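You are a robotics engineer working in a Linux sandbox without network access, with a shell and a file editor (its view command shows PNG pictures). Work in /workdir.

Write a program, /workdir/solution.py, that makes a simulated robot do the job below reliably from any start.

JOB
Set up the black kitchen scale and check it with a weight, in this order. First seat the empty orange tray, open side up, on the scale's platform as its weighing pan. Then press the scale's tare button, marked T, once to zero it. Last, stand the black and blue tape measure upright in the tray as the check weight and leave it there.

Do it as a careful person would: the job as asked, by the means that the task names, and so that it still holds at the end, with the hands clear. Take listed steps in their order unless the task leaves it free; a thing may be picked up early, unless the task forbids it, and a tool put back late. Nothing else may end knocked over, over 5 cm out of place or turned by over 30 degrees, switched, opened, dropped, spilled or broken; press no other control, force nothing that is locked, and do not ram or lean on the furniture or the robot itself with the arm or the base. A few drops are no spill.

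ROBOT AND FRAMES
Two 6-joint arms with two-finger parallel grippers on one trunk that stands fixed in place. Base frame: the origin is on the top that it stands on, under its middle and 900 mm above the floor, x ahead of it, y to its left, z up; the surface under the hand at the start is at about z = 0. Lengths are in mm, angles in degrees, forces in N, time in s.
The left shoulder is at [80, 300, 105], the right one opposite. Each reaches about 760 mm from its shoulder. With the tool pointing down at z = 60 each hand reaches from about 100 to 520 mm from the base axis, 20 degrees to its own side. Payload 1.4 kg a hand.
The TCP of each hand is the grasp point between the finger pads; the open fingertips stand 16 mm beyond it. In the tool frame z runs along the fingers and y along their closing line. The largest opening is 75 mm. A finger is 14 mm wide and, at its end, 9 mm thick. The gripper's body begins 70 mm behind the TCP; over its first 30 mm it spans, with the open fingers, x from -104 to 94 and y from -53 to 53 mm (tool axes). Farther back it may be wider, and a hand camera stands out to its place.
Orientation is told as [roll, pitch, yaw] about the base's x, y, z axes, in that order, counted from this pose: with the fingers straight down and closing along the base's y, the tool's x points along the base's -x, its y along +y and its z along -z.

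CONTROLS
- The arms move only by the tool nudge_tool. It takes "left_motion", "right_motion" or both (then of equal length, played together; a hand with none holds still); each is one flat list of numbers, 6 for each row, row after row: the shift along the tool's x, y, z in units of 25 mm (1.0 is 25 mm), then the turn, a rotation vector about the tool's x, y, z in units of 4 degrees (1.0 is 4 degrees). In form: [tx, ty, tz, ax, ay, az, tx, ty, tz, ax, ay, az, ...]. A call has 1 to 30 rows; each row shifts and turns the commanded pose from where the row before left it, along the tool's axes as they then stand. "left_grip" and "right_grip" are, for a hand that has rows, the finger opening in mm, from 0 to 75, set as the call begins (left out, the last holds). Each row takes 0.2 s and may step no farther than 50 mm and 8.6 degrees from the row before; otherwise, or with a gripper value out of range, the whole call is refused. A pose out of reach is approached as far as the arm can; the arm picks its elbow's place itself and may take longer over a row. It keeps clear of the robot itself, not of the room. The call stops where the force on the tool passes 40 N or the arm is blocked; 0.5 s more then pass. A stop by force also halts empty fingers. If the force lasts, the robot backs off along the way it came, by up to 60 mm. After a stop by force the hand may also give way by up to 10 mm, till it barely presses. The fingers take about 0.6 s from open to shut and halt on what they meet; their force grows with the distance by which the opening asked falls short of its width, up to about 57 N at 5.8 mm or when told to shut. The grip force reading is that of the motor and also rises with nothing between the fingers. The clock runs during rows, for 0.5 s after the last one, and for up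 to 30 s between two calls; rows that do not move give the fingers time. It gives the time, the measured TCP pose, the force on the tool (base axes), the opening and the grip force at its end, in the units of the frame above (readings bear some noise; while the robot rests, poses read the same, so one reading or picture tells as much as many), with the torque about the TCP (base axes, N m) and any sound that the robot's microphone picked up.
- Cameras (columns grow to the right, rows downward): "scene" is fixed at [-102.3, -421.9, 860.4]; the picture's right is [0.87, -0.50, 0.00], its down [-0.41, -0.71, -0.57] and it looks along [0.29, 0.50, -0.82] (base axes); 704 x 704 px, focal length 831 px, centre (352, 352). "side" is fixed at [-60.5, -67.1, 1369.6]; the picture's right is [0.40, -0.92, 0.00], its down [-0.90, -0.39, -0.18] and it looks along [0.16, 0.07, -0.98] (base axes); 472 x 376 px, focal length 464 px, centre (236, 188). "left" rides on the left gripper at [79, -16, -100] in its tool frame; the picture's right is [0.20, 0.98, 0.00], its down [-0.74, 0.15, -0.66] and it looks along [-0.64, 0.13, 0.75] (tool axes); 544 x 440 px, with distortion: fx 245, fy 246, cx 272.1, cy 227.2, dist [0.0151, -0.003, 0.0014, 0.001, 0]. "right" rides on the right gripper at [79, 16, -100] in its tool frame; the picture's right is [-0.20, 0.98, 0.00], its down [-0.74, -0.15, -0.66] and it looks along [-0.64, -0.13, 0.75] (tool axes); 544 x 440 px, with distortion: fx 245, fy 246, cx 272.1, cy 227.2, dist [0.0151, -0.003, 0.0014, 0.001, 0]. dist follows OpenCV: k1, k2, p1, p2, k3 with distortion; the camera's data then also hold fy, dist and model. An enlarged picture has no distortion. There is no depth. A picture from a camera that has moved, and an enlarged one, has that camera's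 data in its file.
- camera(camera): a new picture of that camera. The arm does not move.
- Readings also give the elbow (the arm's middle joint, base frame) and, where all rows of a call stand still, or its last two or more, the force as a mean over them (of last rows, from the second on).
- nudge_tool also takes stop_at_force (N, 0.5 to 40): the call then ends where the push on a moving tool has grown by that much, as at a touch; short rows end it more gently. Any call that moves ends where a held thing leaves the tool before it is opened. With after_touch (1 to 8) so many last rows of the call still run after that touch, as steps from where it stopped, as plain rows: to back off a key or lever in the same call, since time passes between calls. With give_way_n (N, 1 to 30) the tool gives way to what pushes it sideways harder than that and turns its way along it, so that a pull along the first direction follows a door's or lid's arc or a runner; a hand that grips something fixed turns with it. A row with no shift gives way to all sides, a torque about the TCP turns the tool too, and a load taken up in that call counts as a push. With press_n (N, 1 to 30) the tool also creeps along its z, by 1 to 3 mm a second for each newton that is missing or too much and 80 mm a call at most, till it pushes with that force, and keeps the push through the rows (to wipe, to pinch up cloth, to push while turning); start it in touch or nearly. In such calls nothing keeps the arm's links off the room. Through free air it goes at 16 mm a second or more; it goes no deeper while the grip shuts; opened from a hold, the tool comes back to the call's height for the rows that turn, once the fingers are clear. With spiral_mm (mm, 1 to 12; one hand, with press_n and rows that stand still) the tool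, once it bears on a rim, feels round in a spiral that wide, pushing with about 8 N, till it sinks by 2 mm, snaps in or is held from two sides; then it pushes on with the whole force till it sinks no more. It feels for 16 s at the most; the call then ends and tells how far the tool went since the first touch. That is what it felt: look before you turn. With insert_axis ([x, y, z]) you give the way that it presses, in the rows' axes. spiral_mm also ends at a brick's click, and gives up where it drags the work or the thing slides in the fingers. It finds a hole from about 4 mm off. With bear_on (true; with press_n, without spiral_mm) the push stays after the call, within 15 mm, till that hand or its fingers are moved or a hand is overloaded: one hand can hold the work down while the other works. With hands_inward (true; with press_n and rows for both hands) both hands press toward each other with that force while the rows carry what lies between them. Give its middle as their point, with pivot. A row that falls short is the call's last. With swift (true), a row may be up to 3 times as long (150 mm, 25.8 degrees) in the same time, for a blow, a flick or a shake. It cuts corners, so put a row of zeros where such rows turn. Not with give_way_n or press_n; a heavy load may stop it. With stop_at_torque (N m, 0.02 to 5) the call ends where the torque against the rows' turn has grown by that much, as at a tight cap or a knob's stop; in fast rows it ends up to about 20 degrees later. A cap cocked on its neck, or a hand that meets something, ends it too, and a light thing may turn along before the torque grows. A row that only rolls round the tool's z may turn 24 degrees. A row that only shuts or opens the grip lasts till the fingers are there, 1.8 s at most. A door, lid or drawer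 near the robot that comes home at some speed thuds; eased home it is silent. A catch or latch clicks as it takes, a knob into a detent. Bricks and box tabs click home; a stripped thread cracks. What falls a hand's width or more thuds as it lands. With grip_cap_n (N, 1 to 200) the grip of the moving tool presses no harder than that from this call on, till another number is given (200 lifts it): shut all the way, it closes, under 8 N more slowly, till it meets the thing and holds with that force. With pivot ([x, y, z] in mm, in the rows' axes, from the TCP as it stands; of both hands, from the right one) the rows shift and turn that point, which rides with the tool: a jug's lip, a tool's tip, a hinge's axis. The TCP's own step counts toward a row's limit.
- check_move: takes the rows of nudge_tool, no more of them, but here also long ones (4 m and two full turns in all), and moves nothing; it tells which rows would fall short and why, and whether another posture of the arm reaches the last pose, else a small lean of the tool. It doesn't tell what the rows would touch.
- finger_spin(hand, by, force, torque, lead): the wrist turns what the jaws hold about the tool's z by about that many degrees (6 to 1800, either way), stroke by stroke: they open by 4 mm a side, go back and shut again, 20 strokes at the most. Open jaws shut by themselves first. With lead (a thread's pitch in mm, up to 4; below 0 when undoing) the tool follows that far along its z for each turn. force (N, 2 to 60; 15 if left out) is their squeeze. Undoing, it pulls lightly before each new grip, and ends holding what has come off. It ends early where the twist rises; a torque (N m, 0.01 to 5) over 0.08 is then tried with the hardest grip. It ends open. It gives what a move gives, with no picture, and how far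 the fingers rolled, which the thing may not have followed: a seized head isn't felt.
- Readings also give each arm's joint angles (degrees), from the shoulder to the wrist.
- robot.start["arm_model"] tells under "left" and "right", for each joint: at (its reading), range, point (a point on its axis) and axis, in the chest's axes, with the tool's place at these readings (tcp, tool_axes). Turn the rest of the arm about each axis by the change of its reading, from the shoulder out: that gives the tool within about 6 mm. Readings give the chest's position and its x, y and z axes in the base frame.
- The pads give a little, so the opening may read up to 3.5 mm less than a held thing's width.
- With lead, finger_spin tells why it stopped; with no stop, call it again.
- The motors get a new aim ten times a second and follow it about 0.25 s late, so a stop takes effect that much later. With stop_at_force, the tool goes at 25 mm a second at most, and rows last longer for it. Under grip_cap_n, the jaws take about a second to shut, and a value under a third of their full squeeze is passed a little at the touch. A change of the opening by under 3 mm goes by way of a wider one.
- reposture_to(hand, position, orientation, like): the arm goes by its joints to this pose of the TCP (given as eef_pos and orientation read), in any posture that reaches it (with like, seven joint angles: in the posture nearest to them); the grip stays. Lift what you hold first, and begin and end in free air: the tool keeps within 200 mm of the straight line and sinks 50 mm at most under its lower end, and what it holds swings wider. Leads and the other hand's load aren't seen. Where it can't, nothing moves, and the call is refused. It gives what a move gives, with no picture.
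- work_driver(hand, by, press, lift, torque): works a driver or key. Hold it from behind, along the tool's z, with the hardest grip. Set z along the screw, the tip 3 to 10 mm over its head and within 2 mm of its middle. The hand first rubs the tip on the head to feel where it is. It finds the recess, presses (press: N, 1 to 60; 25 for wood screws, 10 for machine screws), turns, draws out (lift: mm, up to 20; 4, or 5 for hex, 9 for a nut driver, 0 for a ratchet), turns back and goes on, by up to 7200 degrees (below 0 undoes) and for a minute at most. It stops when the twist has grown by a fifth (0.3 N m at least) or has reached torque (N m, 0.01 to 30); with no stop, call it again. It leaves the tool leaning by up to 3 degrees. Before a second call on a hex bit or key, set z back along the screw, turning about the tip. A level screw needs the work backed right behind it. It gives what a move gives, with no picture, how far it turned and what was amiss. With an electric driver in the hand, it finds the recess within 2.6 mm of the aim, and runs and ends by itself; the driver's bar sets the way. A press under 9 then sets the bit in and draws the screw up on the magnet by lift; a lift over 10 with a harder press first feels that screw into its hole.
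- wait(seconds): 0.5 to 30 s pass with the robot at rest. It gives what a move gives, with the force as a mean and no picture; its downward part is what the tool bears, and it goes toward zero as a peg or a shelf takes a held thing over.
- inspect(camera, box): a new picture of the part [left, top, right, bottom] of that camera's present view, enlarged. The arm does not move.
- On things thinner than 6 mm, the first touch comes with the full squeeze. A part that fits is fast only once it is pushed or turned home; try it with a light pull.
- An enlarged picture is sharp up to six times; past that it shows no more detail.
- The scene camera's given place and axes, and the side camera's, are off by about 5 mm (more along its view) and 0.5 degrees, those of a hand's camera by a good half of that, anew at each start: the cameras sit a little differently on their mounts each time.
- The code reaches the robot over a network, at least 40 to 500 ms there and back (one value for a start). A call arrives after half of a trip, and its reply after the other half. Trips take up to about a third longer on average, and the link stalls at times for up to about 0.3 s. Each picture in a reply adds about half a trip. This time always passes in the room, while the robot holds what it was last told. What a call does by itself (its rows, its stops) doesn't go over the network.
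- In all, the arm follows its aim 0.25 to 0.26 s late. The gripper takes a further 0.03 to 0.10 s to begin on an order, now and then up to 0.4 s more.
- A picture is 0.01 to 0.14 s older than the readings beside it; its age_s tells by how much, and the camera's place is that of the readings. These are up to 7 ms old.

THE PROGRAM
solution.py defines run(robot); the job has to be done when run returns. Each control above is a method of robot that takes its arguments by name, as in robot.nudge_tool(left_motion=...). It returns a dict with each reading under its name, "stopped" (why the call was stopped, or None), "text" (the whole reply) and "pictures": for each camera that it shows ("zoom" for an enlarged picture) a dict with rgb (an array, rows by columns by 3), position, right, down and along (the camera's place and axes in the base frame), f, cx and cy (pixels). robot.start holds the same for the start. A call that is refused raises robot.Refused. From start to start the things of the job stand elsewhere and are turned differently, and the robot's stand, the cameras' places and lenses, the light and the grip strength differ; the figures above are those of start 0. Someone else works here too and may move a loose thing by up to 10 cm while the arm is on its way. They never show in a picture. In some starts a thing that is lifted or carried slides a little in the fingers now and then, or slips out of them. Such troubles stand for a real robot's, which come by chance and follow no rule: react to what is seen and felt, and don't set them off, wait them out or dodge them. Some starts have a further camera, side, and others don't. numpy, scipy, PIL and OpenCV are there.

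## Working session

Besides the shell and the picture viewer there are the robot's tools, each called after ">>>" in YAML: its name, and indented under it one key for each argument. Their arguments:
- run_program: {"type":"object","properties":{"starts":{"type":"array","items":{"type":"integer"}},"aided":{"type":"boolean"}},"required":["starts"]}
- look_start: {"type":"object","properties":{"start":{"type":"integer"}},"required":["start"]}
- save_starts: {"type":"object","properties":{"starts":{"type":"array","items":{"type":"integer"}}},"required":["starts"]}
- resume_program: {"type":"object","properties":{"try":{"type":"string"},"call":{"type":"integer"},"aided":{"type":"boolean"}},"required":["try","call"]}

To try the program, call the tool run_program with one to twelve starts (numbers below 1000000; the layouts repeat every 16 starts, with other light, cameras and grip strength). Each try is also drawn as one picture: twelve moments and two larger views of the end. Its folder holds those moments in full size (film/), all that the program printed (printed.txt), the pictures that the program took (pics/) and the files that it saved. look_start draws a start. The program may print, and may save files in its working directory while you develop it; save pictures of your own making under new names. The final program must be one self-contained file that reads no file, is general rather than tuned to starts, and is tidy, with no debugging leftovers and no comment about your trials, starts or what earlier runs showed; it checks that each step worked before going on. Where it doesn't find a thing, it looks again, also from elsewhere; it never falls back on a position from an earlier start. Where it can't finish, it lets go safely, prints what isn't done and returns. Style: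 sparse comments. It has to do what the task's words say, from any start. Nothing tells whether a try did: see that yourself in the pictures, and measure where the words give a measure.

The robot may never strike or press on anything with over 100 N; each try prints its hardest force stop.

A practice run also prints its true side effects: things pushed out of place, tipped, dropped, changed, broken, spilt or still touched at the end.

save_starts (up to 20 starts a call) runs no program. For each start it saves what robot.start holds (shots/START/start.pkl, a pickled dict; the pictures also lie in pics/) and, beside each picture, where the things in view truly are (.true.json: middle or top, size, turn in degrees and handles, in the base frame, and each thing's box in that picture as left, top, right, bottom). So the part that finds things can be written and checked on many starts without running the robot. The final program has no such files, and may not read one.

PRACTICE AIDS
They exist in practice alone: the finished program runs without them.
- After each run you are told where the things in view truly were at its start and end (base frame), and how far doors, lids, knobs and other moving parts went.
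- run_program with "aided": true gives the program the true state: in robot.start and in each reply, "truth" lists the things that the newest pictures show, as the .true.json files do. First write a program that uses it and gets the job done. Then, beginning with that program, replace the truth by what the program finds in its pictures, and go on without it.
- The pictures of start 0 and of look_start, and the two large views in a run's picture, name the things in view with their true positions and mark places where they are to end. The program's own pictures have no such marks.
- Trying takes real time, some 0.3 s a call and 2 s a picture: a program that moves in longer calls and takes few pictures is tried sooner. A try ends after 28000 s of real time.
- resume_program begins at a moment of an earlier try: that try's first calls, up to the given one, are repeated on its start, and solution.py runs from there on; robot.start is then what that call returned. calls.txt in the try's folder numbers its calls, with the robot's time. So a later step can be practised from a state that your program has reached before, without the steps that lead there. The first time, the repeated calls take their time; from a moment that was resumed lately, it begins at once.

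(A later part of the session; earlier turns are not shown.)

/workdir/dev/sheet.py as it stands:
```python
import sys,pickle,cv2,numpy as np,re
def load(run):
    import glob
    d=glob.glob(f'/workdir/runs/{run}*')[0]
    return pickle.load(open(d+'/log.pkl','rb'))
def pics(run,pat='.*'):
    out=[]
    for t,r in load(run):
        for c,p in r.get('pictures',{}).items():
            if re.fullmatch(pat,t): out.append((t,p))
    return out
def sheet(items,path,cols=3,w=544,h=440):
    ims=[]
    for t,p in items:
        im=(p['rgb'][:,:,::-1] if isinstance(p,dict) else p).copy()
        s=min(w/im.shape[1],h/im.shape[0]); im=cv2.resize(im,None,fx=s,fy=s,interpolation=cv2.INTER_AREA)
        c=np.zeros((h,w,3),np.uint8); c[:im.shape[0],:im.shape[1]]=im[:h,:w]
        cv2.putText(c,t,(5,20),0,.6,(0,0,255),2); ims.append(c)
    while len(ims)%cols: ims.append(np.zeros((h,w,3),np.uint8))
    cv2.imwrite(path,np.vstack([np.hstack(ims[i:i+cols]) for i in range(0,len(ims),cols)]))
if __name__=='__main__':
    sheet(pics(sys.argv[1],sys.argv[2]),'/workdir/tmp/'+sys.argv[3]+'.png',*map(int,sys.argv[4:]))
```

View /workdir/tmp/display.png

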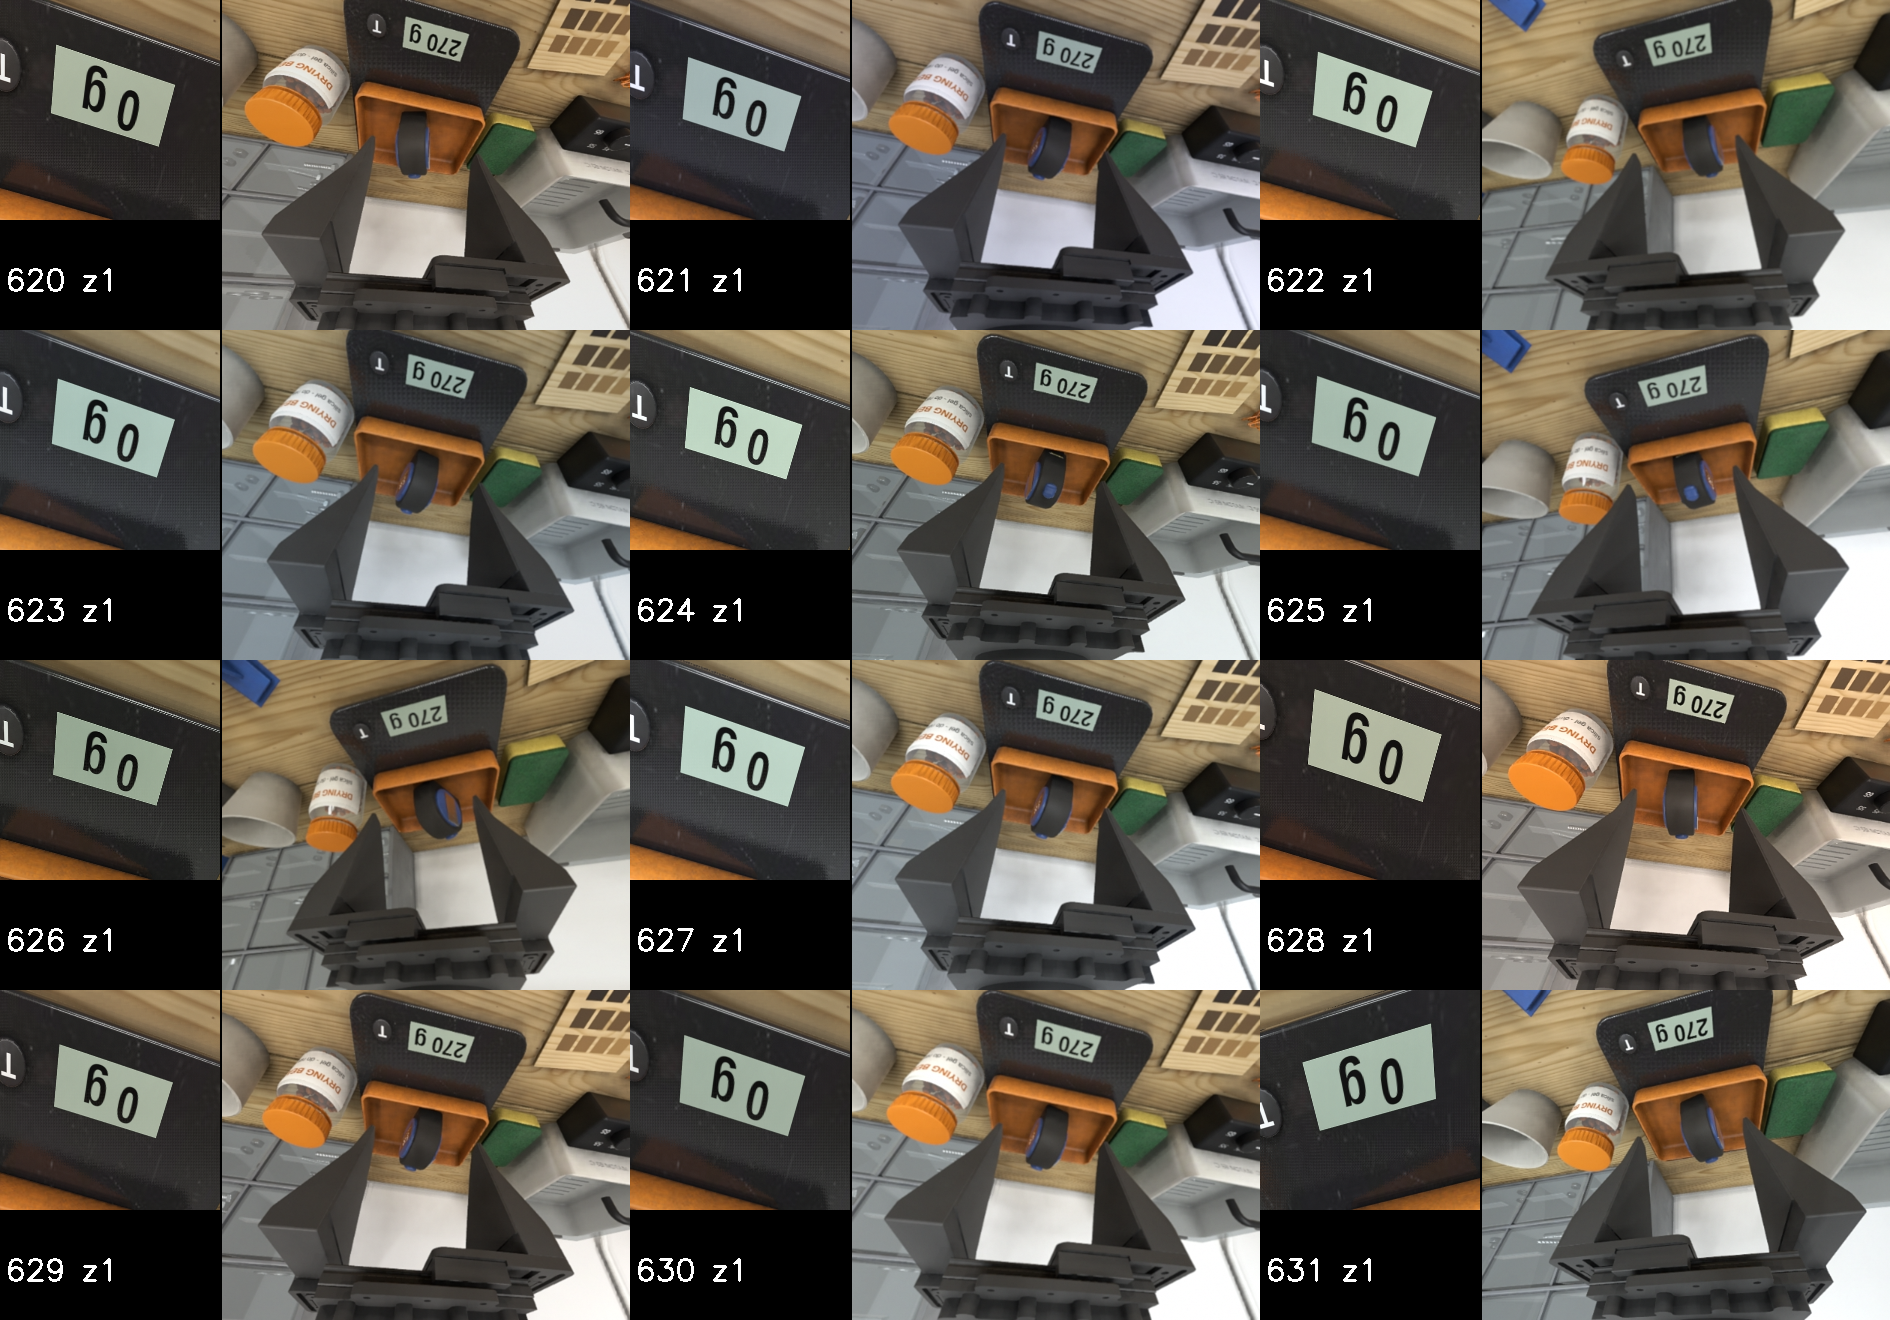

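>>> run_program:
  starts: [310,420,451,458,506,524]

```text
start 310: the program ran to its end; ended at 239 s after 81 calls; force stops 0; side effects: none; picture: runs/051_start310/film.png
truly, at the start (base frame, mm): printed tray middle [240.0, 109.0, 15.0], turned 0.0 degrees; kitchen scale pan top [498.0, 70.0, 18.0], turned -90.0 degrees; kitchen scale tare button middle [394.0, 15.0, 19.0], slid to -0.0 (shut 0.0, open 2.0); tape measure middle [71.0, -109.0, 33.0], turned -177.0 degrees; dryer heat dial middle [432.0, 300.0, 57.0], turned to 0.0 degrees (shut 0.0, open 180.0); failed print middle [370.0, 303.0, 9.0], turned -90.0 degrees; printed knob middle [350.0, -175.0, 13.0], turned 132.0 degrees; printed block middle [450.0, -250.0, 18.0], turned -90.0 degrees; printed cup middle [450.0, -150.0, 38.0], turned -90.0 degrees; dryer start button middle [435.0, 430.0, 53.0], slid to -0.0 (shut 0.0, open 2.0); scorched coaster middle [350.0, 215.0, 3.0], turned -82.0 degrees; printed cube middle [270.0, -185.0, 10.0], turned 95.0 degrees; glass cleaner bottle middle [480.0, -370.0, 112.0], turned 110.0 degrees; lid middle [460.0, -50.0, 94.0], turned -90.0 degrees; glue stick cap middle [230.0, 230.0, 79.0], turned -90.0 degrees; cleaning cloth middle [298.0, -322.0, 1.0]
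truly, at the end (base frame, mm): printed tray middle [502.0, 70.0, 33.0], turned -90.0 degrees; kitchen scale pan top [498.0, 70.0, 18.0], turned -90.0 degrees; kitchen scale tare button middle [394.0, 15.0, 19.0], slid to -0.0 (shut 0.0, open 2.0); tape measure middle [503.0, 75.0, 55.0], turned 166.0 degrees; pair of laser goggles middle [299.0, 414.0, 25.0], turned -86.0 degrees; plywood coaster middle [225.0, 530.0, 3.0], turned -87.0 degrees; engraver mains cord middle [322.0, 611.0, 21.0]; clip lever middle [201.0, 287.0, 10.0], turned to -0.0 degrees (shut 0.0, open 35.0); binder clip middle [201.0, 284.0, 5.0], turned 10.0 degrees; glue stick cap middle [230.0, 230.0, 79.0], turned -90.0 degrees; cleaning cloth middle [298.0, -322.0, 1.0]; clip lever middle [387.0, 499.0, 10.0], turned to -0.0 degrees (shut 0.0, open 35.0); glue stick middle [230.0, 230.0, 39.0], turned -90.0 degrees; glass cleaner bottle trigger middle [490.0, -399.0, 180.0], turned to -0.0 degrees (shut 0.0, open 20.0); failed print middle [370.0, 303.0, 9.0], turned -90.0 degrees; glass cleaner bottle middle [480.0, -370.0, 112.0], turned 110.0 degrees
truly, parts that move: kitchen scale tare button slides from 0 (shut) to 2 (open) mm: -0 at the start, -0 to -0 on the way, -0 at the end; dryer heat dial turns from 0 (shut) to 180 (open) degrees: 0 at the start, 0 to 0 on the way, 0 at the end; dryer start button slides from 0 (shut) to 2 (open) mm: -0 at the start, -0 to -0 on the way, -0 at the end; glass cleaner bottle trigger turns from 0 (shut) to 20 (open) degrees: -0 at the start, -0 to -0 on the way, -0 at the end; clip lever turns from 0 (shut) to 35 (open) degrees: -0 at the start, -0 to -0 on the way, -0 at the end; clip lever turns from 0 (shut) to 35 (open) degrees: -0 at the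 start, -0 to -0 on the way, -0 at the end; clip lever turns from 0 (shut) to 35 (open) degrees: -0 at the start, -0 to -0 on the way, -0 at the end; dryer lid turns from 0 (shut) to 100 (open) degrees: -0 at the start, -0 to -0 on the way, -0 at the end
Done.

start 420: the program ran to its end; ended at 813 s after 205 calls; force stops 0; side effects: tape measure tipped; picture: runs/051_start420/film.png
truly, at the start (base frame, mm): printed tray middle [190.0, 109.0, 15.0], turned 0.0 degrees; kitchen scale pan top [448.0, 70.0, 18.0], turned -90.0 degrees; kitchen scale tare button middle [344.0, 15.0, 19.0], slid to -0.0 (shut 0.0, open 2.0); tape measure middle [26.0, -139.0, 33.0], turned -18.0 degrees; dryer heat dial middle [382.0, 300.0, 57.0], turned to 0.0 degrees (shut 0.0, open 180.0); printed block middle [400.0, -250.0, 18.0], turned -90.0 degrees; printed cup middle [400.0, -150.0, 38.0], turned -90.0 degrees; failed print middle [320.0, 303.0, 9.0], turned -90.0 degrees; printed knob middle [300.0, -175.0, 13.0], turned 132.0 degrees; glass cleaner bottle middle [430.0, -370.0, 112.0], turned 110.0 degrees; dryer lid middle [533.0, 360.0, 98.0], turned to -0.0 degrees (shut 0.0, open 100.0); dryer start button middle [385.0, 430.0, 53.0], slid to -0.0 (shut 0.0, open 2.0); spool dryer middle [509.0, 360.0, 46.0], turned -90.0 degrees; sponge middle [460.0, 198.0, 16.0]; lid middle [410.0, -50.0, 94.0], turned -90.0 degrees; scorched coaster middle [300.0, 215.0, 3.0], turned -82.0 degrees
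truly, at the end (base frame, mm): printed tray middle [449.0, 71.0, 33.0], turned -90.0 degrees; kitchen scale pan top [448.0, 70.0, 18.0], turned -90.0 degrees; kitchen scale tare button middle [344.0, 15.0, 19.0], slid to -0.0 (shut 0.0, open 2.0); tape measure middle [451.0, 71.0, 56.0], turned 18.0 degrees; pair of laser goggles middle [249.0, 414.0, 25.0], turned -86.0 degrees; plywood coaster middle [175.0, 530.0, 3.0], turned -87.0 degrees; engraver mains cord middle [272.0, 611.0, 21.0]; cleaning cloth middle [248.0, -322.0, 1.0]; clip lever middle [337.0, 499.0, 10.0], turned to -0.0 degrees (shut 0.0, open 35.0); glass cleaner bottle trigger middle [440.0, -399.0, 180.0], turned to -0.0 degrees (shut 0.0, open 20.0); binder clip middle [334.0, 497.0, 5.0], turned -60.0 degrees; dryer start button middle [385.0, 430.0, 53.0], slid to -0.0 (shut 0.0, open 2.0); clip lever middle [151.0, 287.0, 10.0], turned to -0.0 degrees (shut 0.0, open 35.0); glue stick cap middle [180.0, 230.0, 79.0], turned -90.0 degrees; glass cleaner bottle middle [430.0, -370.0, 112.0], turned 110.0 degrees; glue stick middle [180.0, 230.0, 39.0], turned -90.0 degrees
truly, parts that move: kitchen scale tare button slides from 0 (shut) to 2 (open) mm: -0 at the start, -0 to -0 on the way, -0 at the end; dryer heat dial turns from 0 (shut) to 180 (open) degrees: 0 at the start, 0 to 0 on the way, 0 at the end; dryer lid turns from 0 (shut) to 100 (open) degrees: -0 at the start, -0 to -0 on the way, -0 at the end; dryer start button slides from 0 (shut) to 2 (open) mm: -0 at the start, -0 to -0 on the way, -0 at the end; glass cleaner bottle trigger turns from 0 (shut) to 20 (open) degrees: -0 at the start, -0 to -0 on the way, -0 at the end; clip lever turns from 0 (shut) to 35 (open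) degrees: -0 at the start, -0 to -0 on the way, -0 at the end; clip lever turns from 0 (shut) to 35 (open) degrees: -0 at the start, -0 to -0 on the way, -0 at the end; clip lever turns from 0 (shut) to 35 (open) degrees: -0 at the start, -0 to -0 on the way, -0 at the end
Setback: the tape measure slipped out of the fingers.
Setback: the tape measure is not where it was.
Setback: no way found to move the tape measure.
Setback: no way found to move the tape measure.
Setback: no way found to move the tape measure.
Setback: no way found to move the tape measure.
Setback: no way found to move the tape measure.
Setback: no way found to move the tape measure.
Setback: no way found to move the tape measure.
Setback: no way found to move the tape measure.
Setback: no way found to move the tape measure.
Not done: the tape measure does not stand in the tray; the tape measure has not been seen upright since it fell.

start 451: the program ran to its end; ended at 229 s after 84 calls; force stops 0; side effects: none; picture: runs/051_start451/film.png
truly, at the start (base frame, mm): printed tray middle [240.0, 109.0, 15.0], turned 0.0 degrees; kitchen scale pan top [498.0, 70.0, 18.0], turned -90.0 degrees; kitchen scale tare button middle [394.0, 15.0, 19.0], slid to -0.0 (shut 0.0, open 2.0); tape measure middle [121.0, -117.0, 33.0], turned -158.0 degrees; dryer heat dial middle [432.0, 300.0, 57.0], turned to 0.0 degrees (shut 0.0, open 180.0); failed print middle [370.0, 303.0, 9.0], turned -90.0 degrees; printed knob middle [350.0, -175.0, 13.0], turned 132.0 degrees; printed block middle [450.0, -250.0, 18.0], turned -90.0 degrees; printed cup middle [450.0, -150.0, 38.0], turned -90.0 degrees; dryer start button middle [435.0, 430.0, 53.0], slid to -0.0 (shut 0.0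, open 2.0); scorched coaster middle [350.0, 215.0, 3.0], turned -82.0 degrees; printed cube middle [270.0, -185.0, 10.0], turned 95.0 degrees; glass cleaner bottle middle [480.0, -370.0, 112.0], turned 110.0 degrees; lid middle [460.0, -50.0, 94.0], turned -90.0 degrees; glue stick cap middle [230.0, 230.0, 79.0], turned -90.0 degrees; sponge middle [510.0, 198.0, 16.0]
truly, at the end (base frame, mm): printed tray middle [497.0, 72.0, 33.0], turned -90.0 degrees; kitchen scale pan top [498.0, 70.0, 18.0], turned -90.0 degrees; kitchen scale tare button middle [394.0, 15.0, 19.0], slid to -0.0 (shut 0.0, open 2.0); tape measure middle [498.0, 74.0, 55.0], turned -15.0 degrees; pair of laser goggles middle [299.0, 414.0, 25.0], turned -86.0 degrees; plywood coaster middle [225.0, 530.0, 3.0], turned -87.0 degrees; clip lever middle [201.0, 287.0, 10.0], turned to -0.0 degrees (shut 0.0, open 35.0); binder clip middle [201.0, 284.0, 5.0], turned 10.0 degrees; glue stick cap middle [230.0, 230.0, 79.0], turned -90.0 degrees; cleaning cloth middle [298.0, -322.0, 1.0]; glue stick middle [230.0, 230.0, 39.0], turned -90.0 degrees; glass cleaner bottle trigger middle [490.0, -399.0, 180.0], turned to -0.0 degrees (shut 0.0, open 20.0); failed print middle [370.0, 303.0, 9.0], turned -90.0 degrees; dryer heat dial middle [432.0, 300.0, 57.0], turned to 0.0 degrees (shut 0.0, open 180.0); glass cleaner bottle middle [480.0, -370.0, 112.0], turned 110.0 degrees; printed cube middle [210.0, -185.0, 10.0], turned 58.0 degrees
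truly, parts that move: kitchen scale tare button slides from 0 (shut) to 2 (open) mm: -0 at the start, -0 to -0 on the way, -0 at the end; dryer heat dial turns from 0 (shut) to 180 (open) degrees: 0 at the start, 0 to 0 on the way, 0 at the end; dryer start button slides from 0 (shut) to 2 (open) mm: -0 at the start, -0 to -0 on the way, -0 at the end; glass cleaner bottle trigger turns from 0 (shut) to 20 (open) degrees: -0 at the start, -0 to -0 on the way, -0 at the end; clip lever turns from 0 (shut) to 35 (open) degrees: -0 at the start, -0 to -0 on the way, -0 at the end; clip lever turns from 0 (shut) to 35 (open) degrees: -0 at the start, -0 to -0 on the way, -0 at the end; clip lever turns from 0 (shut) to 35 (open) degrees: -0 at the start, -0 to -0 on the way, -0 at the end; dryer lid turns from 0 (shut) to 100 (open) degrees: -0 at the start, -0 to -0 on the way, -0 at the end
Done.

start 458: the program ran to its end; ended at 225 s after 83 calls; force stops 0; side effects: none; picture: runs/051_start458/film.png
truly, at the start (base frame, mm): printed tray middle [240.0, 109.0, 15.0], turned 0.0 degrees; kitchen scale pan top [498.0, 70.0, 18.0], turned -90.0 degrees; kitchen scale tare button middle [394.0, 15.0, 19.0], slid to -0.0 (shut 0.0, open 2.0); tape measure middle [82.0, -119.0, 33.0], turned 27.0 degrees; dryer heat dial middle [432.0, 300.0, 57.0], turned to 0.0 degrees (shut 0.0, open 180.0); failed print middle [370.0, 303.0, 9.0], turned -90.0 degrees; printed knob middle [350.0, -175.0, 13.0], turned 132.0 degrees; printed block middle [450.0, -250.0, 18.0], turned -90.0 degrees; printed cup middle [450.0, -150.0, 38.0], turned -90.0 degrees; scorched coaster middle [350.0, 215.0, 3.0], turned -82.0 degrees; dryer start button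 middle [435.0, 430.0, 53.0], slid to -0.0 (shut 0.0, open 2.0); printed cube middle [270.0, -185.0, 10.0], turned 95.0 degrees; glass cleaner bottle middle [480.0, -370.0, 112.0], turned 110.0 degrees; sponge middle [510.0, 198.0, 16.0]; spool dryer middle [559.0, 360.0, 46.0], turned -90.0 degrees; glue stick cap middle [230.0, 230.0, 79.0], turned -90.0 degrees
truly, at the end (base frame, mm): printed tray middle [498.0, 70.0, 33.0], turned -90.0 degrees; kitchen scale pan top [498.0, 70.0, 18.0], turned -90.0 degrees; kitchen scale tare button middle [394.0, 15.0, 19.0], slid to -0.0 (shut 0.0, open 2.0); tape measure middle [508.0, 66.0, 55.0], turned 165.0 degrees; pair of laser goggles middle [299.0, 414.0, 25.0], turned -86.0 degrees; plywood coaster middle [225.0, 530.0, 3.0], turned -87.0 degrees; clip lever middle [201.0, 287.0, 10.0], turned to -0.0 degrees (shut 0.0, open 35.0); glue stick cap middle [230.0, 230.0, 79.0], turned -90.0 degrees; binder clip middle [201.0, 284.0, 5.0], turned 10.0 degrees; engraver mains cord middle [322.0, 611.0, 21.0]; cleaning cloth middle [298.0, -322.0, 1.0]; clip lever middle [387.0, 499.0, 10.0], turned to -0.0 degrees (shut 0.0, open 35.0); binder clip middle [384.0, 497.0, 5.0], turned -60.0 degrees; glue stick middle [230.0, 230.0, 39.0], turned -90.0 degrees; dryer start button middle [435.0, 430.0, 53.0], slid to -0.0 (shut 0.0, open 2.0); engraver power switch middle [237.0, 705.0, 52.0], turned to -12.0 degrees (shut -12.0, open 12.0)
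truly, parts that move: kitchen scale tare button slides from 0 (shut) to 2 (open) mm: -0 at the start, -0 to -0 on the way, -0 at the end; dryer heat dial turns from 0 (shut) to 180 (open) degrees: 0 at the start, 0 to 0 on the way, 0 at the end; dryer start button slides from 0 (shut) to 2 (open) mm: -0 at the start, -0 to -0 on the way, -0 at the end; glass cleaner bottle trigger turns from 0 (shut) to 20 (open) degrees: -0 at the start, -0 to -0 on the way, -0 at the end; clip lever turns from 0 (shut) to 35 (open) degrees: -0 at the start, -0 to -0 on the way, -0 at the end; clip lever turns from 0 (shut) to 35 (open) degrees: -0 at the start, -0 to -0 on the way, -0 at the end; engraver power switch turns from -12 (shut) to 12 (open) degrees: -12 at the start, -12 to -12 on the way, -12 at the end; clip lever turns from 0 (shut) to 35 (open) degrees: -0 at the start, -0 to -0 on the way, -0 at the end
Done.

start 506: the program ran to its end; ended at 274 s after 92 calls; force stops 0; side effects: none; picture: runs/051_start506/film.png
truly, at the start (base frame, mm): printed tray middle [240.0, 109.0, 15.0], turned 0.0 degrees; kitchen scale pan top [498.0, 70.0, 18.0], turned -90.0 degrees; kitchen scale tare button middle [394.0, 15.0, 19.0], slid to -0.0 (shut 0.0, open 2.0); tape measure middle [82.0, -119.0, 33.0], turned 27.0 degrees; dryer heat dial middle [432.0, 300.0, 57.0], turned to 0.0 degrees (shut 0.0, open 180.0); failed print middle [370.0, 303.0, 9.0], turned -90.0 degrees; printed knob middle [350.0, -175.0, 13.0], turned 132.0 degrees; printed block middle [450.0, -250.0, 18.0], turned -90.0 degrees; printed cup middle [450.0, -150.0, 38.0], turned -90.0 degrees; scorched coaster middle [350.0, 215.0, 3.0], turned -82.0 degrees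; dryer start button middle [435.0, 430.0, 53.0], slid to -0.0 (shut 0.0, open 2.0); glass cleaner bottle middle [480.0, -370.0, 112.0], turned 110.0 degrees; printed cube middle [270.0, -185.0, 10.0], turned 95.0 degrees; sponge middle [510.0, 198.0, 16.0]; spool dryer middle [559.0, 360.0, 46.0], turned -90.0 degrees; glue stick cap middle [230.0, 230.0, 79.0], turned -90.0 degrees
truly, at the end (base frame, mm): printed tray middle [502.0, 65.0, 33.0], turned -91.0 degrees; kitchen scale pan top [498.0, 70.0, 18.0], turned -90.0 degrees; kitchen scale tare button middle [394.0, 15.0, 19.0], slid to -0.0 (shut 0.0, open 2.0); tape measure middle [506.0, 64.0, 55.0], turned 104.0 degrees; pair of laser goggles middle [299.0, 414.0, 25.0], turned -86.0 degrees; plywood coaster middle [225.0, 530.0, 3.0], turned -87.0 degrees; clip lever middle [201.0, 287.0, 10.0], turned to -0.0 degrees (shut 0.0, open 35.0); glue stick cap middle [230.0, 230.0, 79.0], turned -90.0 degrees; binder clip middle [201.0, 284.0, 5.0], turned 10.0 degrees; cleaning cloth middle [298.0, -322.0, 1.0]; engraver mains cord middle [322.0, 611.0, 21.0]; clip lever middle [387.0, 499.0, 10.0], turned to -0.0 degrees (shut 0.0, open 35.0); glue stick middle [230.0, 230.0, 39.0], turned -90.0 degrees; binder clip middle [384.0, 497.0, 5.0], turned -60.0 degrees; dryer start button middle [435.0, 430.0, 53.0], slid to -0.0 (shut 0.0, open 2.0); failed print middle [370.0, 303.0, 9.0], turned -90.0 degrees
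truly, parts that move: kitchen scale tare button slides from 0 (shut) to 2 (open) mm: -0 at the start, -0 to -0 on the way, -0 at the end; dryer heat dial turns from 0 (shut) to 180 (open) degrees: 0 at the start, 0 to 0 on the way, 0 at the end; dryer start button slides from 0 (shut) to 2 (open) mm: -0 at the start, -0 to -0 on the way, -0 at the end; glass cleaner bottle trigger turns from 0 (shut) to 20 (open) degrees: -0 at the start, -0 to -0 on the way, -0 at the end; clip lever turns from 0 (shut) to 35 (open) degrees: -0 at the start, -0 to -0 on the way, -0 at the end; clip lever turns from 0 (shut) to 35 (open) degrees: -0 at the start, -0 to -0 on the way, -0 at the end; clip lever turns from 0 (shut) to 35 (open) degrees: -0 at the start, -0 to -0 on the way, -0 at the end; dryer lid turns from 0 (shut) to 100 (open) degrees: -0 at the start, -0 to -0 on the way, -0 at the end
Setback: the tape measure slipped out of the fingers.
Done.

start 524: the program ran to its end; ended at 196 s after 74 calls; force stops 0; side effects: none; picture: runs/051_start524/film.png
truly, at the start (base frame, mm): printed tray middle [240.0, 159.0, 15.0], turned 0.0 degrees; kitchen scale pan top [498.0, 120.0, 18.0], turned -90.0 degrees; kitchen scale tare button middle [394.0, 65.0, 19.0], slid to -0.0 (shut 0.0, open 2.0); tape measure middle [25.0, 124.0, 33.0], turned -41.0 degrees; dryer heat dial middle [432.0, 350.0, 57.0], turned to 0.0 degrees (shut 0.0, open 180.0); failed print middle [370.0, 353.0, 9.0], turned -90.0 degrees; scorched coaster middle [350.0, 265.0, 3.0], turned -82.0 degrees; cleaning cloth middle [298.0, -272.0, 1.0]; sponge middle [510.0, 248.0, 16.0]; glue stick cap middle [230.0, 280.0, 79.0], turned -90.0 degrees; glass cleaner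 bottle middle [480.0, -320.0, 112.0], turned 110.0 degrees; glue stick middle [230.0, 280.0, 39.0], turned -90.0 degrees; dryer start button middle [435.0, 480.0, 53.0], slid to -0.0 (shut 0.0, open 2.0); printed cube middle [270.0, -135.0, 10.0], turned 95.0 degrees; spool dryer middle [559.0, 410.0, 46.0], turned -90.0 degrees; printed block middle [450.0, -200.0, 18.0], turned -90.0 degrees
truly, at the end (base frame, mm): printed tray middle [500.0, 123.0, 33.0], turned -90.0 degrees; kitchen scale pan top [498.0, 120.0, 18.0], turned -90.0 degrees; kitchen scale tare button middle [394.0, 65.0, 19.0], slid to -0.0 (shut 0.0, open 2.0); tape measure middle [503.0, 124.0, 55.0], turned 31.0 degrees; pair of laser goggles middle [299.0, 464.0, 25.0], turned -86.0 degrees; glue stick cap middle [230.0, 280.0, 79.0], turned -90.0 degrees; plywood coaster middle [225.0, 580.0, 3.0], turned -87.0 degrees; clip lever middle [201.0, 337.0, 10.0], turned to -0.0 degrees (shut 0.0, open 35.0); binder clip middle [201.0, 334.0, 5.0], turned 10.0 degrees; glue stick middle [230.0, 280.0, 39.0], turned -90.0 degrees; clip lever middle [387.0, 549.0, 10.0], turned to -0.0 degrees (shut 0.0, open 35.0); dryer start button middle [435.0, 480.0, 53.0], slid to -0.0 (shut 0.0, open 2.0); failed print middle [370.0, 353.0, 9.0], turned -90.0 degrees; binder clip middle [384.0, 547.0, 5.0], turned -60.0 degrees; engraver mains cord middle [322.0, 661.0, 21.0]; dryer heat dial middle [432.0, 350.0, 57.0], turned to 0.0 degrees (shut 0.0, open 180.0)
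truly, parts that move: kitchen scale tare button slides from 0 (shut) to 2 (open) mm: -0 at the start, -0 to -0 on the way, -0 at the end; dryer heat dial turns from 0 (shut) to 180 (open) degrees: 0 at the start, 0 to 0 on the way, 0 at the end; dryer start button slides from 0 (shut) to 2 (open) mm: -0 at the start, -0 to -0 on the way, -0 at the end; clip lever turns from 0 (shut) to 35 (open) degrees: -0 at the start, -0 to -0 on the way, -0 at the end; clip lever turns from 0 (shut) to 35 (open) degrees: -0 at the start, -0 to -0 on the way, -0 at the end; clip lever turns from 0 (shut) to 35 (open) degrees: -0 at the start, -0 to -0 on the way, -0 at the end; dryer lid turns from 0 (shut) to 100 (open) degrees: -0 at the start, -0 to -0 on the way, -0 at the end; glass cleaner bottle trigger turns from 0 (shut) to 20 (open) degrees: -0 at the start, -0 to -0 on the way, -0 at the end
Done.
```

View /workdir/runs/051_start420/film.png

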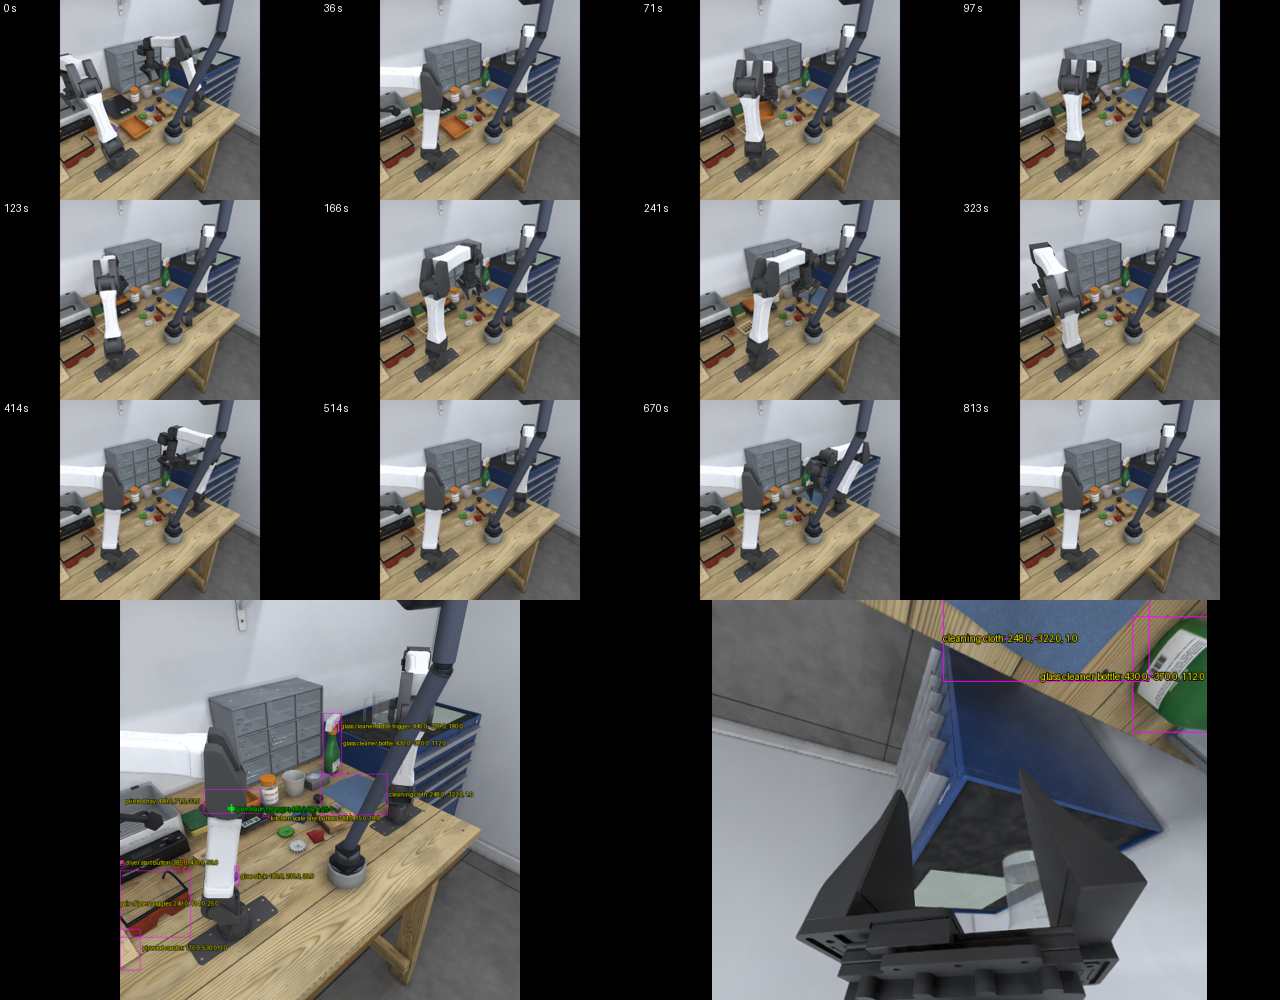

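```bash
cd /workdir/dev; sed -n 1020,1150p /workdir/solution.py
```

```text
        starts = self.candidates(close, model, spots, reach)
        for spread in [UNKNOWN] * (model not in self.askew) + [ASKEW] * (model in (TRAY, TAPE)):
            fits = [arm.measure(close, model, start, spread, start) for start in starts]
            for found in sorted(fits, key=lambda f: -strength(f)):
                if convincing(model, found) and found.surprise < 25:
                    if spread is ASKEW:
                        self.askew.add(model)
                    self.accept(arm, view, model, found)
                    return True
        return False

    def check_stance(self, arm, view):
        """Tell from a view of its face whether the tape measure rests on its base or on its round edge; from above both look alike."""
        close, known, fits = self.among_others(view, TAPE), self.poses[TAPE], []
        for roll, yaw in itertools.product((0, -101, 101, -130, 130, -160, 160), (0, 180)):
            start = displaced(TAPE, known, np.r_[0, 0, 0, roll * known[:3, 1]])
            start = match(close, TAPE, start, 30, (yaw - 10, yaw, yaw + 10))[1]
            fits.append(arm.measure(close, TAPE, start, ASKEW if roll else UNKNOWN, start))
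        found = max(fits, key=lambda f: strength(f) / (1 if lean(f.pose) < 45 else 1.2))
        self.tumbled = lean(found.pose) > 45 and convincing(TAPE, found)
        if self.tumbled:
            self.poses[TAPE], self.spreads[TAPE] = self.levelled(TAPE, found.pose), UNKNOWN

    def take_bearing(self, arm, view):
        """Learn the arm's offsets from the mast's ring."""
        close = self.among_others(view, RING)
        found = max((arm.measure(close, RING, UPRIGHT, EXACT, s) for s in (UPRIGHT, match(close, RING, UPRIGHT, 30, [0])[1])), key=strength)
        if convincing(RING, found) and found.surprise < 25:
            arm.learn(view, found)

    def look(self, arm, *models):
        view = arm.view()
        if math.hypot(*place(arm.pose)) < 260:
            self.take_bearing(arm, view)
        for model in models:
            if not self.track(arm, view, model) and not self.search(arm, view, model, [place(self.poses[model])], 120):
                del self.poses[model]
                raise Setback(f'the {model.name} is not where it was')
        for neighbour in NEIGHBOURS:
            if neighbour not in self.poses:
                self.search(arm, view, neighbour, [s for s in likely_spots(view, neighbour, 3) if not self.covers(TRAY, s, 25)], 45)
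            elif math.dist(place(self.poses[neighbour]), place(arm.pose)) < 260:
                self.track(arm, view, neighbour)
        self.chart(view)
        return view

    def find(self, *models):
        """Locate whatever is not known: from the fixed cameras, then with the arms out of the way, then from the hands."""
        missing = self.survey(m for m in models if m not in self.poses)
        if missing and any([arm.park() for arm in self.arms]):
            missing = self.survey(missing)
        for azimuth, arm in itertools.product((-10, -60, -95, 55, 110), self.arms):
            lookout = arm.tucked(azimuth * SIDES[arm.side])
            if missing and arm.route(lookout, OPEN):
                arm.travel(lookout, OPEN)
                view = arm.view()
                seen = [model for model in missing if self.search(arm, view, model, likely_spots(view, model), 45)]
                self.spreads.update(dict.fromkeys(seen, UNKNOWN))
                missing = self.survey(model for model in missing if model not in seen)
        if missing:
            raise Setback(f'the {missing[0].name} was not found')


# ---------------------------------------------------------------- planning

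# A hold is the tool's pose in the thing's frame; the fingers come down at entry and go on to it from there.
Hold = namedtuple('Hold', 'pose entry gap cost')
# A seat is the thing's pose in the frame of base, or on the bench if that is None.
Seat = namedtuple('Seat', 'base pose cost')
Plan = namedtuple('Plan', 'score room arm hold seat')
# A station is a place for an empty hand to look or to press from.
Station = namedtuple('Station', 'score arm joints touch')
CARRY_HEIGHT = 60.0


def holds(model, pose):
    if model is TRAY:
        walls = (0, 53, 0), (180, 53, 0), (90, 73.5, 15), (270, 73.5, 15)
        spots = [(turn('z', yaw) @ shift(0, out, 31), 32.0, cost) for yaw, out, cost in walls]
    else:
        spots = [(shift(z=42), 68.0, 0), (shift(z=52), 54.0, 8), (shift(-8, 0, 44), 60.0, 8), (shift(8, 0, 44), 60.0, 8)]
        spots += [(shift(z=32.5) @ turn('x', angle) @ shift(z=9), OPEN, 10) for angle in (-90, 90)]
    ways = [(spot @ pointing(yaw, tilt), 0, gap, cost + 0.1 * abs(tilt))
            for spot, gap, cost in spots for yaw in (0, 180) for tilt in range(-10, 40, 5)]
    if model is TAPE and on_edge(pose):
        ways = [(shift(z=32) @ turn('y', math.copysign(roll, pose[2, 0])) @ pointing(yaw, 0) @ shift(z=-11), 0, 68.0, 0)
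                for roll in (50, 55, 60, 70, 90) for yaw in (0, 180)]
    elif model is TAPE:
        tilts = [(tilt, 38, 15) for tilt in range(-70, 75, 5)] + [(s * tilt, 20, 30) for s in (-1, 1) for tilt in range(85, 135, 10)]
        shallow = 0.12 if on_side(pose) else 0.06
        ways += [(shift(0, aside, 27) @ pointing(yaw, tilt) @ shift(z=-7), lead, OPEN, cost + shallow * aside ** 2)
                 for aside in (-10, -5, 0, 5, 10) for yaw in (90, 270) for tilt, lead, cost in tilts]
    return [Hold(T, shift(z=lead) @ T if lead else T, gap, cost) for T, lead, gap, cost in ways if lean(pose @ T) > 125]


def seats(model):
    """Where a thing is to end."""
    if model is TRAY:
        return [Seat(SCALE, PLATFORM @ turn('z', yaw), 0 if yaw % 180 else 4) for yaw in range(0, 360, 90)]
    return [Seat(TRAY, shift(z=TRAY_FLOOR) @ turn('z', yaw), 3 * abs(math.sin(math.radians(yaw)))) for yaw in range(0, 360, 15)]


def stopovers(cell, model):
    """Bare places on the bench where a thing can be put down to be gripped anew; one where it has been is the last resort."""
    options = [Seat(None, cell.vacated[model], 70)] if model in cell.vacated else []
    if model is TAPE and TRAY in cell.vacated:
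        spot = cell.vacated[TRAY]
        been = any(apart(spot, known[model])[0] < 60 for known in (cell.poses, cell.vacated) if model in known)
        options += [Seat(None, spot @ turn('z', yaw), 70 if been else 30) for yaw in range(0, 360, 30)]
    return options


def tips(pose):
    """How far a thing taken up from this pose may lean as it is set down; the tape measure's base is longer than it is wide."""
    return (-18, 18, -26, 26, -33, 33) if on_edge(pose) else (-10, 10, -18, 18)


def tipped(model, seat, hold, angle):
    """The seat tipped about the fingers' closing line onto an edge, from where the thing settles by itself."""
    pose = displaced(model, seat.pose, np.r_[0, 0, 0, angle * (seat.pose @ hold)[:3, 1]])
    return Seat(seat.base, shift(z=lowest(model, seat.pose) - lowest(model, pose)) @ pose, seat.cost + abs(angle))


def goal(cell, seat):
    return seat.pose if seat.base is None else cell.poses[seat.base] @ seat.pose


def lifted(model, pose):
    """Where a carry begins or ends; the tape measure has to clear the tray's rim as well."""
    return shift(z=CARRY_HEIGHT - (lowest(model, pose) if model is TRAY else 0)) @ pose
```

```bash
cd /workdir/dev; cat replay.py; cat hook.py; cat shots.py; ls ../runs/051_start420/pics/*.png | xargs -n1 basename | tr '\n' ' '
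```

```text
"""cell=replay(run, upto): runs the program on logged replies; returns the cell when call number upto+1 is asked for"""
import sol,glob,pickle,sys
from vis import *
class Stop(BaseException): pass
def replay(run,upto=10**9,verbose=False):
    L=pickle.load(open(glob.glob(f'/workdir/runs/{run}*')[0]+'/log.pkl','rb')); box={}
    def note(*a):
        if verbose: print(f'[{R.i}]',*[x.name if isinstance(x,Model) else (f'sup {x.support:.2f} len {x.length:.0f}/{x.marks:.0f} {place(x.pose)} {heading(x.pose):.1f} {lean(x.pose):.1f}' if isinstance(x,Fit) else x) for x in a if not isinstance(x,(View,Plan))])
    sol.note=note
    class R:
        start=L[0][2]; i=1
        class Refused(Exception): pass
        def __getattr__(s,name):
            def f(**k):
                if R.i>=min(upto,len(L)) or L[R.i][0]!=name: print('stop at',R.i,name); raise Stop
                R.i+=1; return L[R.i-1][2]
            return f
    init=sol.Cell.__init__
    def grab(s,r): init(s,r); box['c']=s
    sol.Cell.__init__=grab
    try: sol.run(R())
    except Stop: pass
    sol.Cell.__init__=init
    return box['c'],L

import pickle, traceback, time as _time
_LOG, _TXT = [], []
np.set_printoptions(precision=1, suppress=True, linewidth=220)
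_STATE = {'truth': {}, 't': 0.0}
def _fmt(a):
    if isinstance(a, Model): return a.name
    if isinstance(a, Fit):
        t = _STATE['truth'].get(_STATE.get('m')); e = ''
        return f'sup {a.support:.2f} len {a.length:.0f}/{a.marks:.0f} at {place(a.pose)} yaw {heading(a.pose):.1f} lean {lean(a.pose):.1f}'
    if isinstance(a, Plan): return f'hold {place(a.hold.pose)} yaw {heading(a.hold.pose @ DOWN):.0f} tilt {np.degrees(np.arcsin(-a.hold.pose[2, 0])):.0f} gap {a.hold.gap} seat {place(a.seat.pose)} {heading(a.seat.pose):.0f} {lean(a.seat.pose):.0f}'
    if isinstance(a, (float, np.floating)): return f'{a:.2f}'
    return str(a)
def note(*args):
    line = f'[{len(_LOG)}] ' + ' '.join(_fmt(a) for a in args if not isinstance(a, View) and a is not None)
    _TXT.append(line)
    if isinstance(args[-1], View):
        v, m, f = args[-1], args[2], args[4]
        im = v.rgb[:, :, ::-1].copy()
        cs, _ = cv2.findContours((v.depth < 1e4).astype(np.uint8), cv2.RETR_LIST, cv2.CHAIN_APPROX_NONE); cv2.drawContours(im, cs, -1, (255, 0, 255), 1)
        if f is not None:
            for p in m.parts:
                uv, _ = v.project(carry(f.pose, p.points), getattr(f, 'camera', None))
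                cv2.polylines(im, [np.round((uv[hull(uv)] - .5) * 8).astype(np.int32)], True, (0, 255, 0), 1, cv2.LINE_AA, 3)
        cv2.imwrite(f'fit_{len(_LOG):03d}_{len(_TXT):03d}_{args[0]}_{m.name[:4]}.jpg', im)
class _Robot:
    def __init__(s, robot):
        s._r, s.start, s.Refused = robot, robot.start, robot.Refused
        _LOG.append(('start', {}, dict(robot.start)))
    def __getattr__(s, name):
        def f(**k):
            r = getattr(s._r, name)(**k)
            _LOG.append((name, k, dict(r)))
            extra = [f'{a}: {b}' for a, b in r.items() if any(w in a for w in ('reach', 'sound', 'hear', 'short'))]
            if r.get('stopped') or extra: _TXT.append(f'[{len(_LOG)}] ! {r.get("stopped")} {extra}')
            if 'truth' in r and r.get('pictures'):
                th = r['truth']['things'] if isinstance(r['truth'], dict) else r['truth']
                _TXT.append(f'[{len(_LOG)}]    true ' + ' '.join(f"{o['name'][-7:]} {o.get('centre', o.get('top'))} {o.get('yaw')} {o.get('tilt', '')}" for o in th if o['name'] in ('printed tray', 'tape measure', 'kitchen scale pan')).replace('.0', ''))
            return r
        return f
_run = run
def run(robot):
    try:
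        _run(_Robot(robot))
    except Exception:
        _TXT.append(traceback.format_exc()); print(traceback.format_exc()[-600:])
    finally:
        pickle.dump(_LOG, open('log.pkl', 'wb')); open('notes.txt', 'w').write('\n'.join(_TXT) + '\n')
import sys,glob,pickle
import sheet as S
L=pickle.load(open(glob.glob(f'/workdir/runs/{sys.argv[1]}*')[0]+'/log.pkl','rb'))
lo,hi=map(int,sys.argv[2].split('-')); a=list(map(int,sys.argv[3:])) or [4,400,324]
S.sheet([(f'{i+1} {c}',p) for i,(n,k,r) in enumerate(L) if lo<=i+1<=hi for c,p in r.get('pictures',{}).items()],'/workdir/tmp/a.png',*a)
000_left.png 000_right.png 000_scene.png 000_side.png 004_scene.png 005_zoom.png 006_zoom.png 007_zoom.png 009_zoom.png 010_zoom.png 011_zoom.png 013_side.png 014_zoom.png 015_zoom.png 020_left.png 023_left.png 026_left.png 031_left.png 036_left.png 048_left.png 051_left.png 053_left.png 061_left.png 062_zoom.png 066_left.png 069_left.png 076_left.png 079_left.png 090_left.png 091_left.png 092_zoom.png 096_left.png 098_left.png 108_left.png 109_scene.png 110_zoom.png 112_zoom.png 113_zoom.png 114_side.png 115_zoom.png 117_zoom.png 118_zoom.png 121_scene.png 122_zoom.png 124_zoom.png 125_zoom.png 126_side.png 127_zoom.png 129_zoom.png 130_zoom.png 132_left.png 133_scene.png 134_zoom.png 136_zoom.png 137_zoom.png 138_side.png 139_zoom.png 141_zoom.png 142_zoom.png 145_right.png 146_scene.png 147_zoom.png 149_zoom.png 150_zoom.png 151_side.png 152_zoom.png 153_zoom.png 154_zoom.png 159_left.png 160_scene.png 161_zoom.png 162_zoom.png 163_zoom.png 165_side.png 166_zoom.png 167_zoom.png 168_zoom.png 174_right.png 175_scene.png 176_zoom.png 177_zoom.png 178_zoom.png 179_side.png 180_zoom.png 182_zoom.png 183_zoom.png 188_left.png 189_scene.png 190_zoom.png 191_zoom.png 192_zoom.png 193_side.png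 194_zoom.png 196_zoom.png 197_zoom.png 202_right.png 205_right.png 207_right.png 210_right.png 219_right.png 227_right.png 229_right.png 231_right.png 232_right.png 233_right.png 235_right.png 236_right.png 237_right.png 238_right.png 239_right.png 240_right.png 
```

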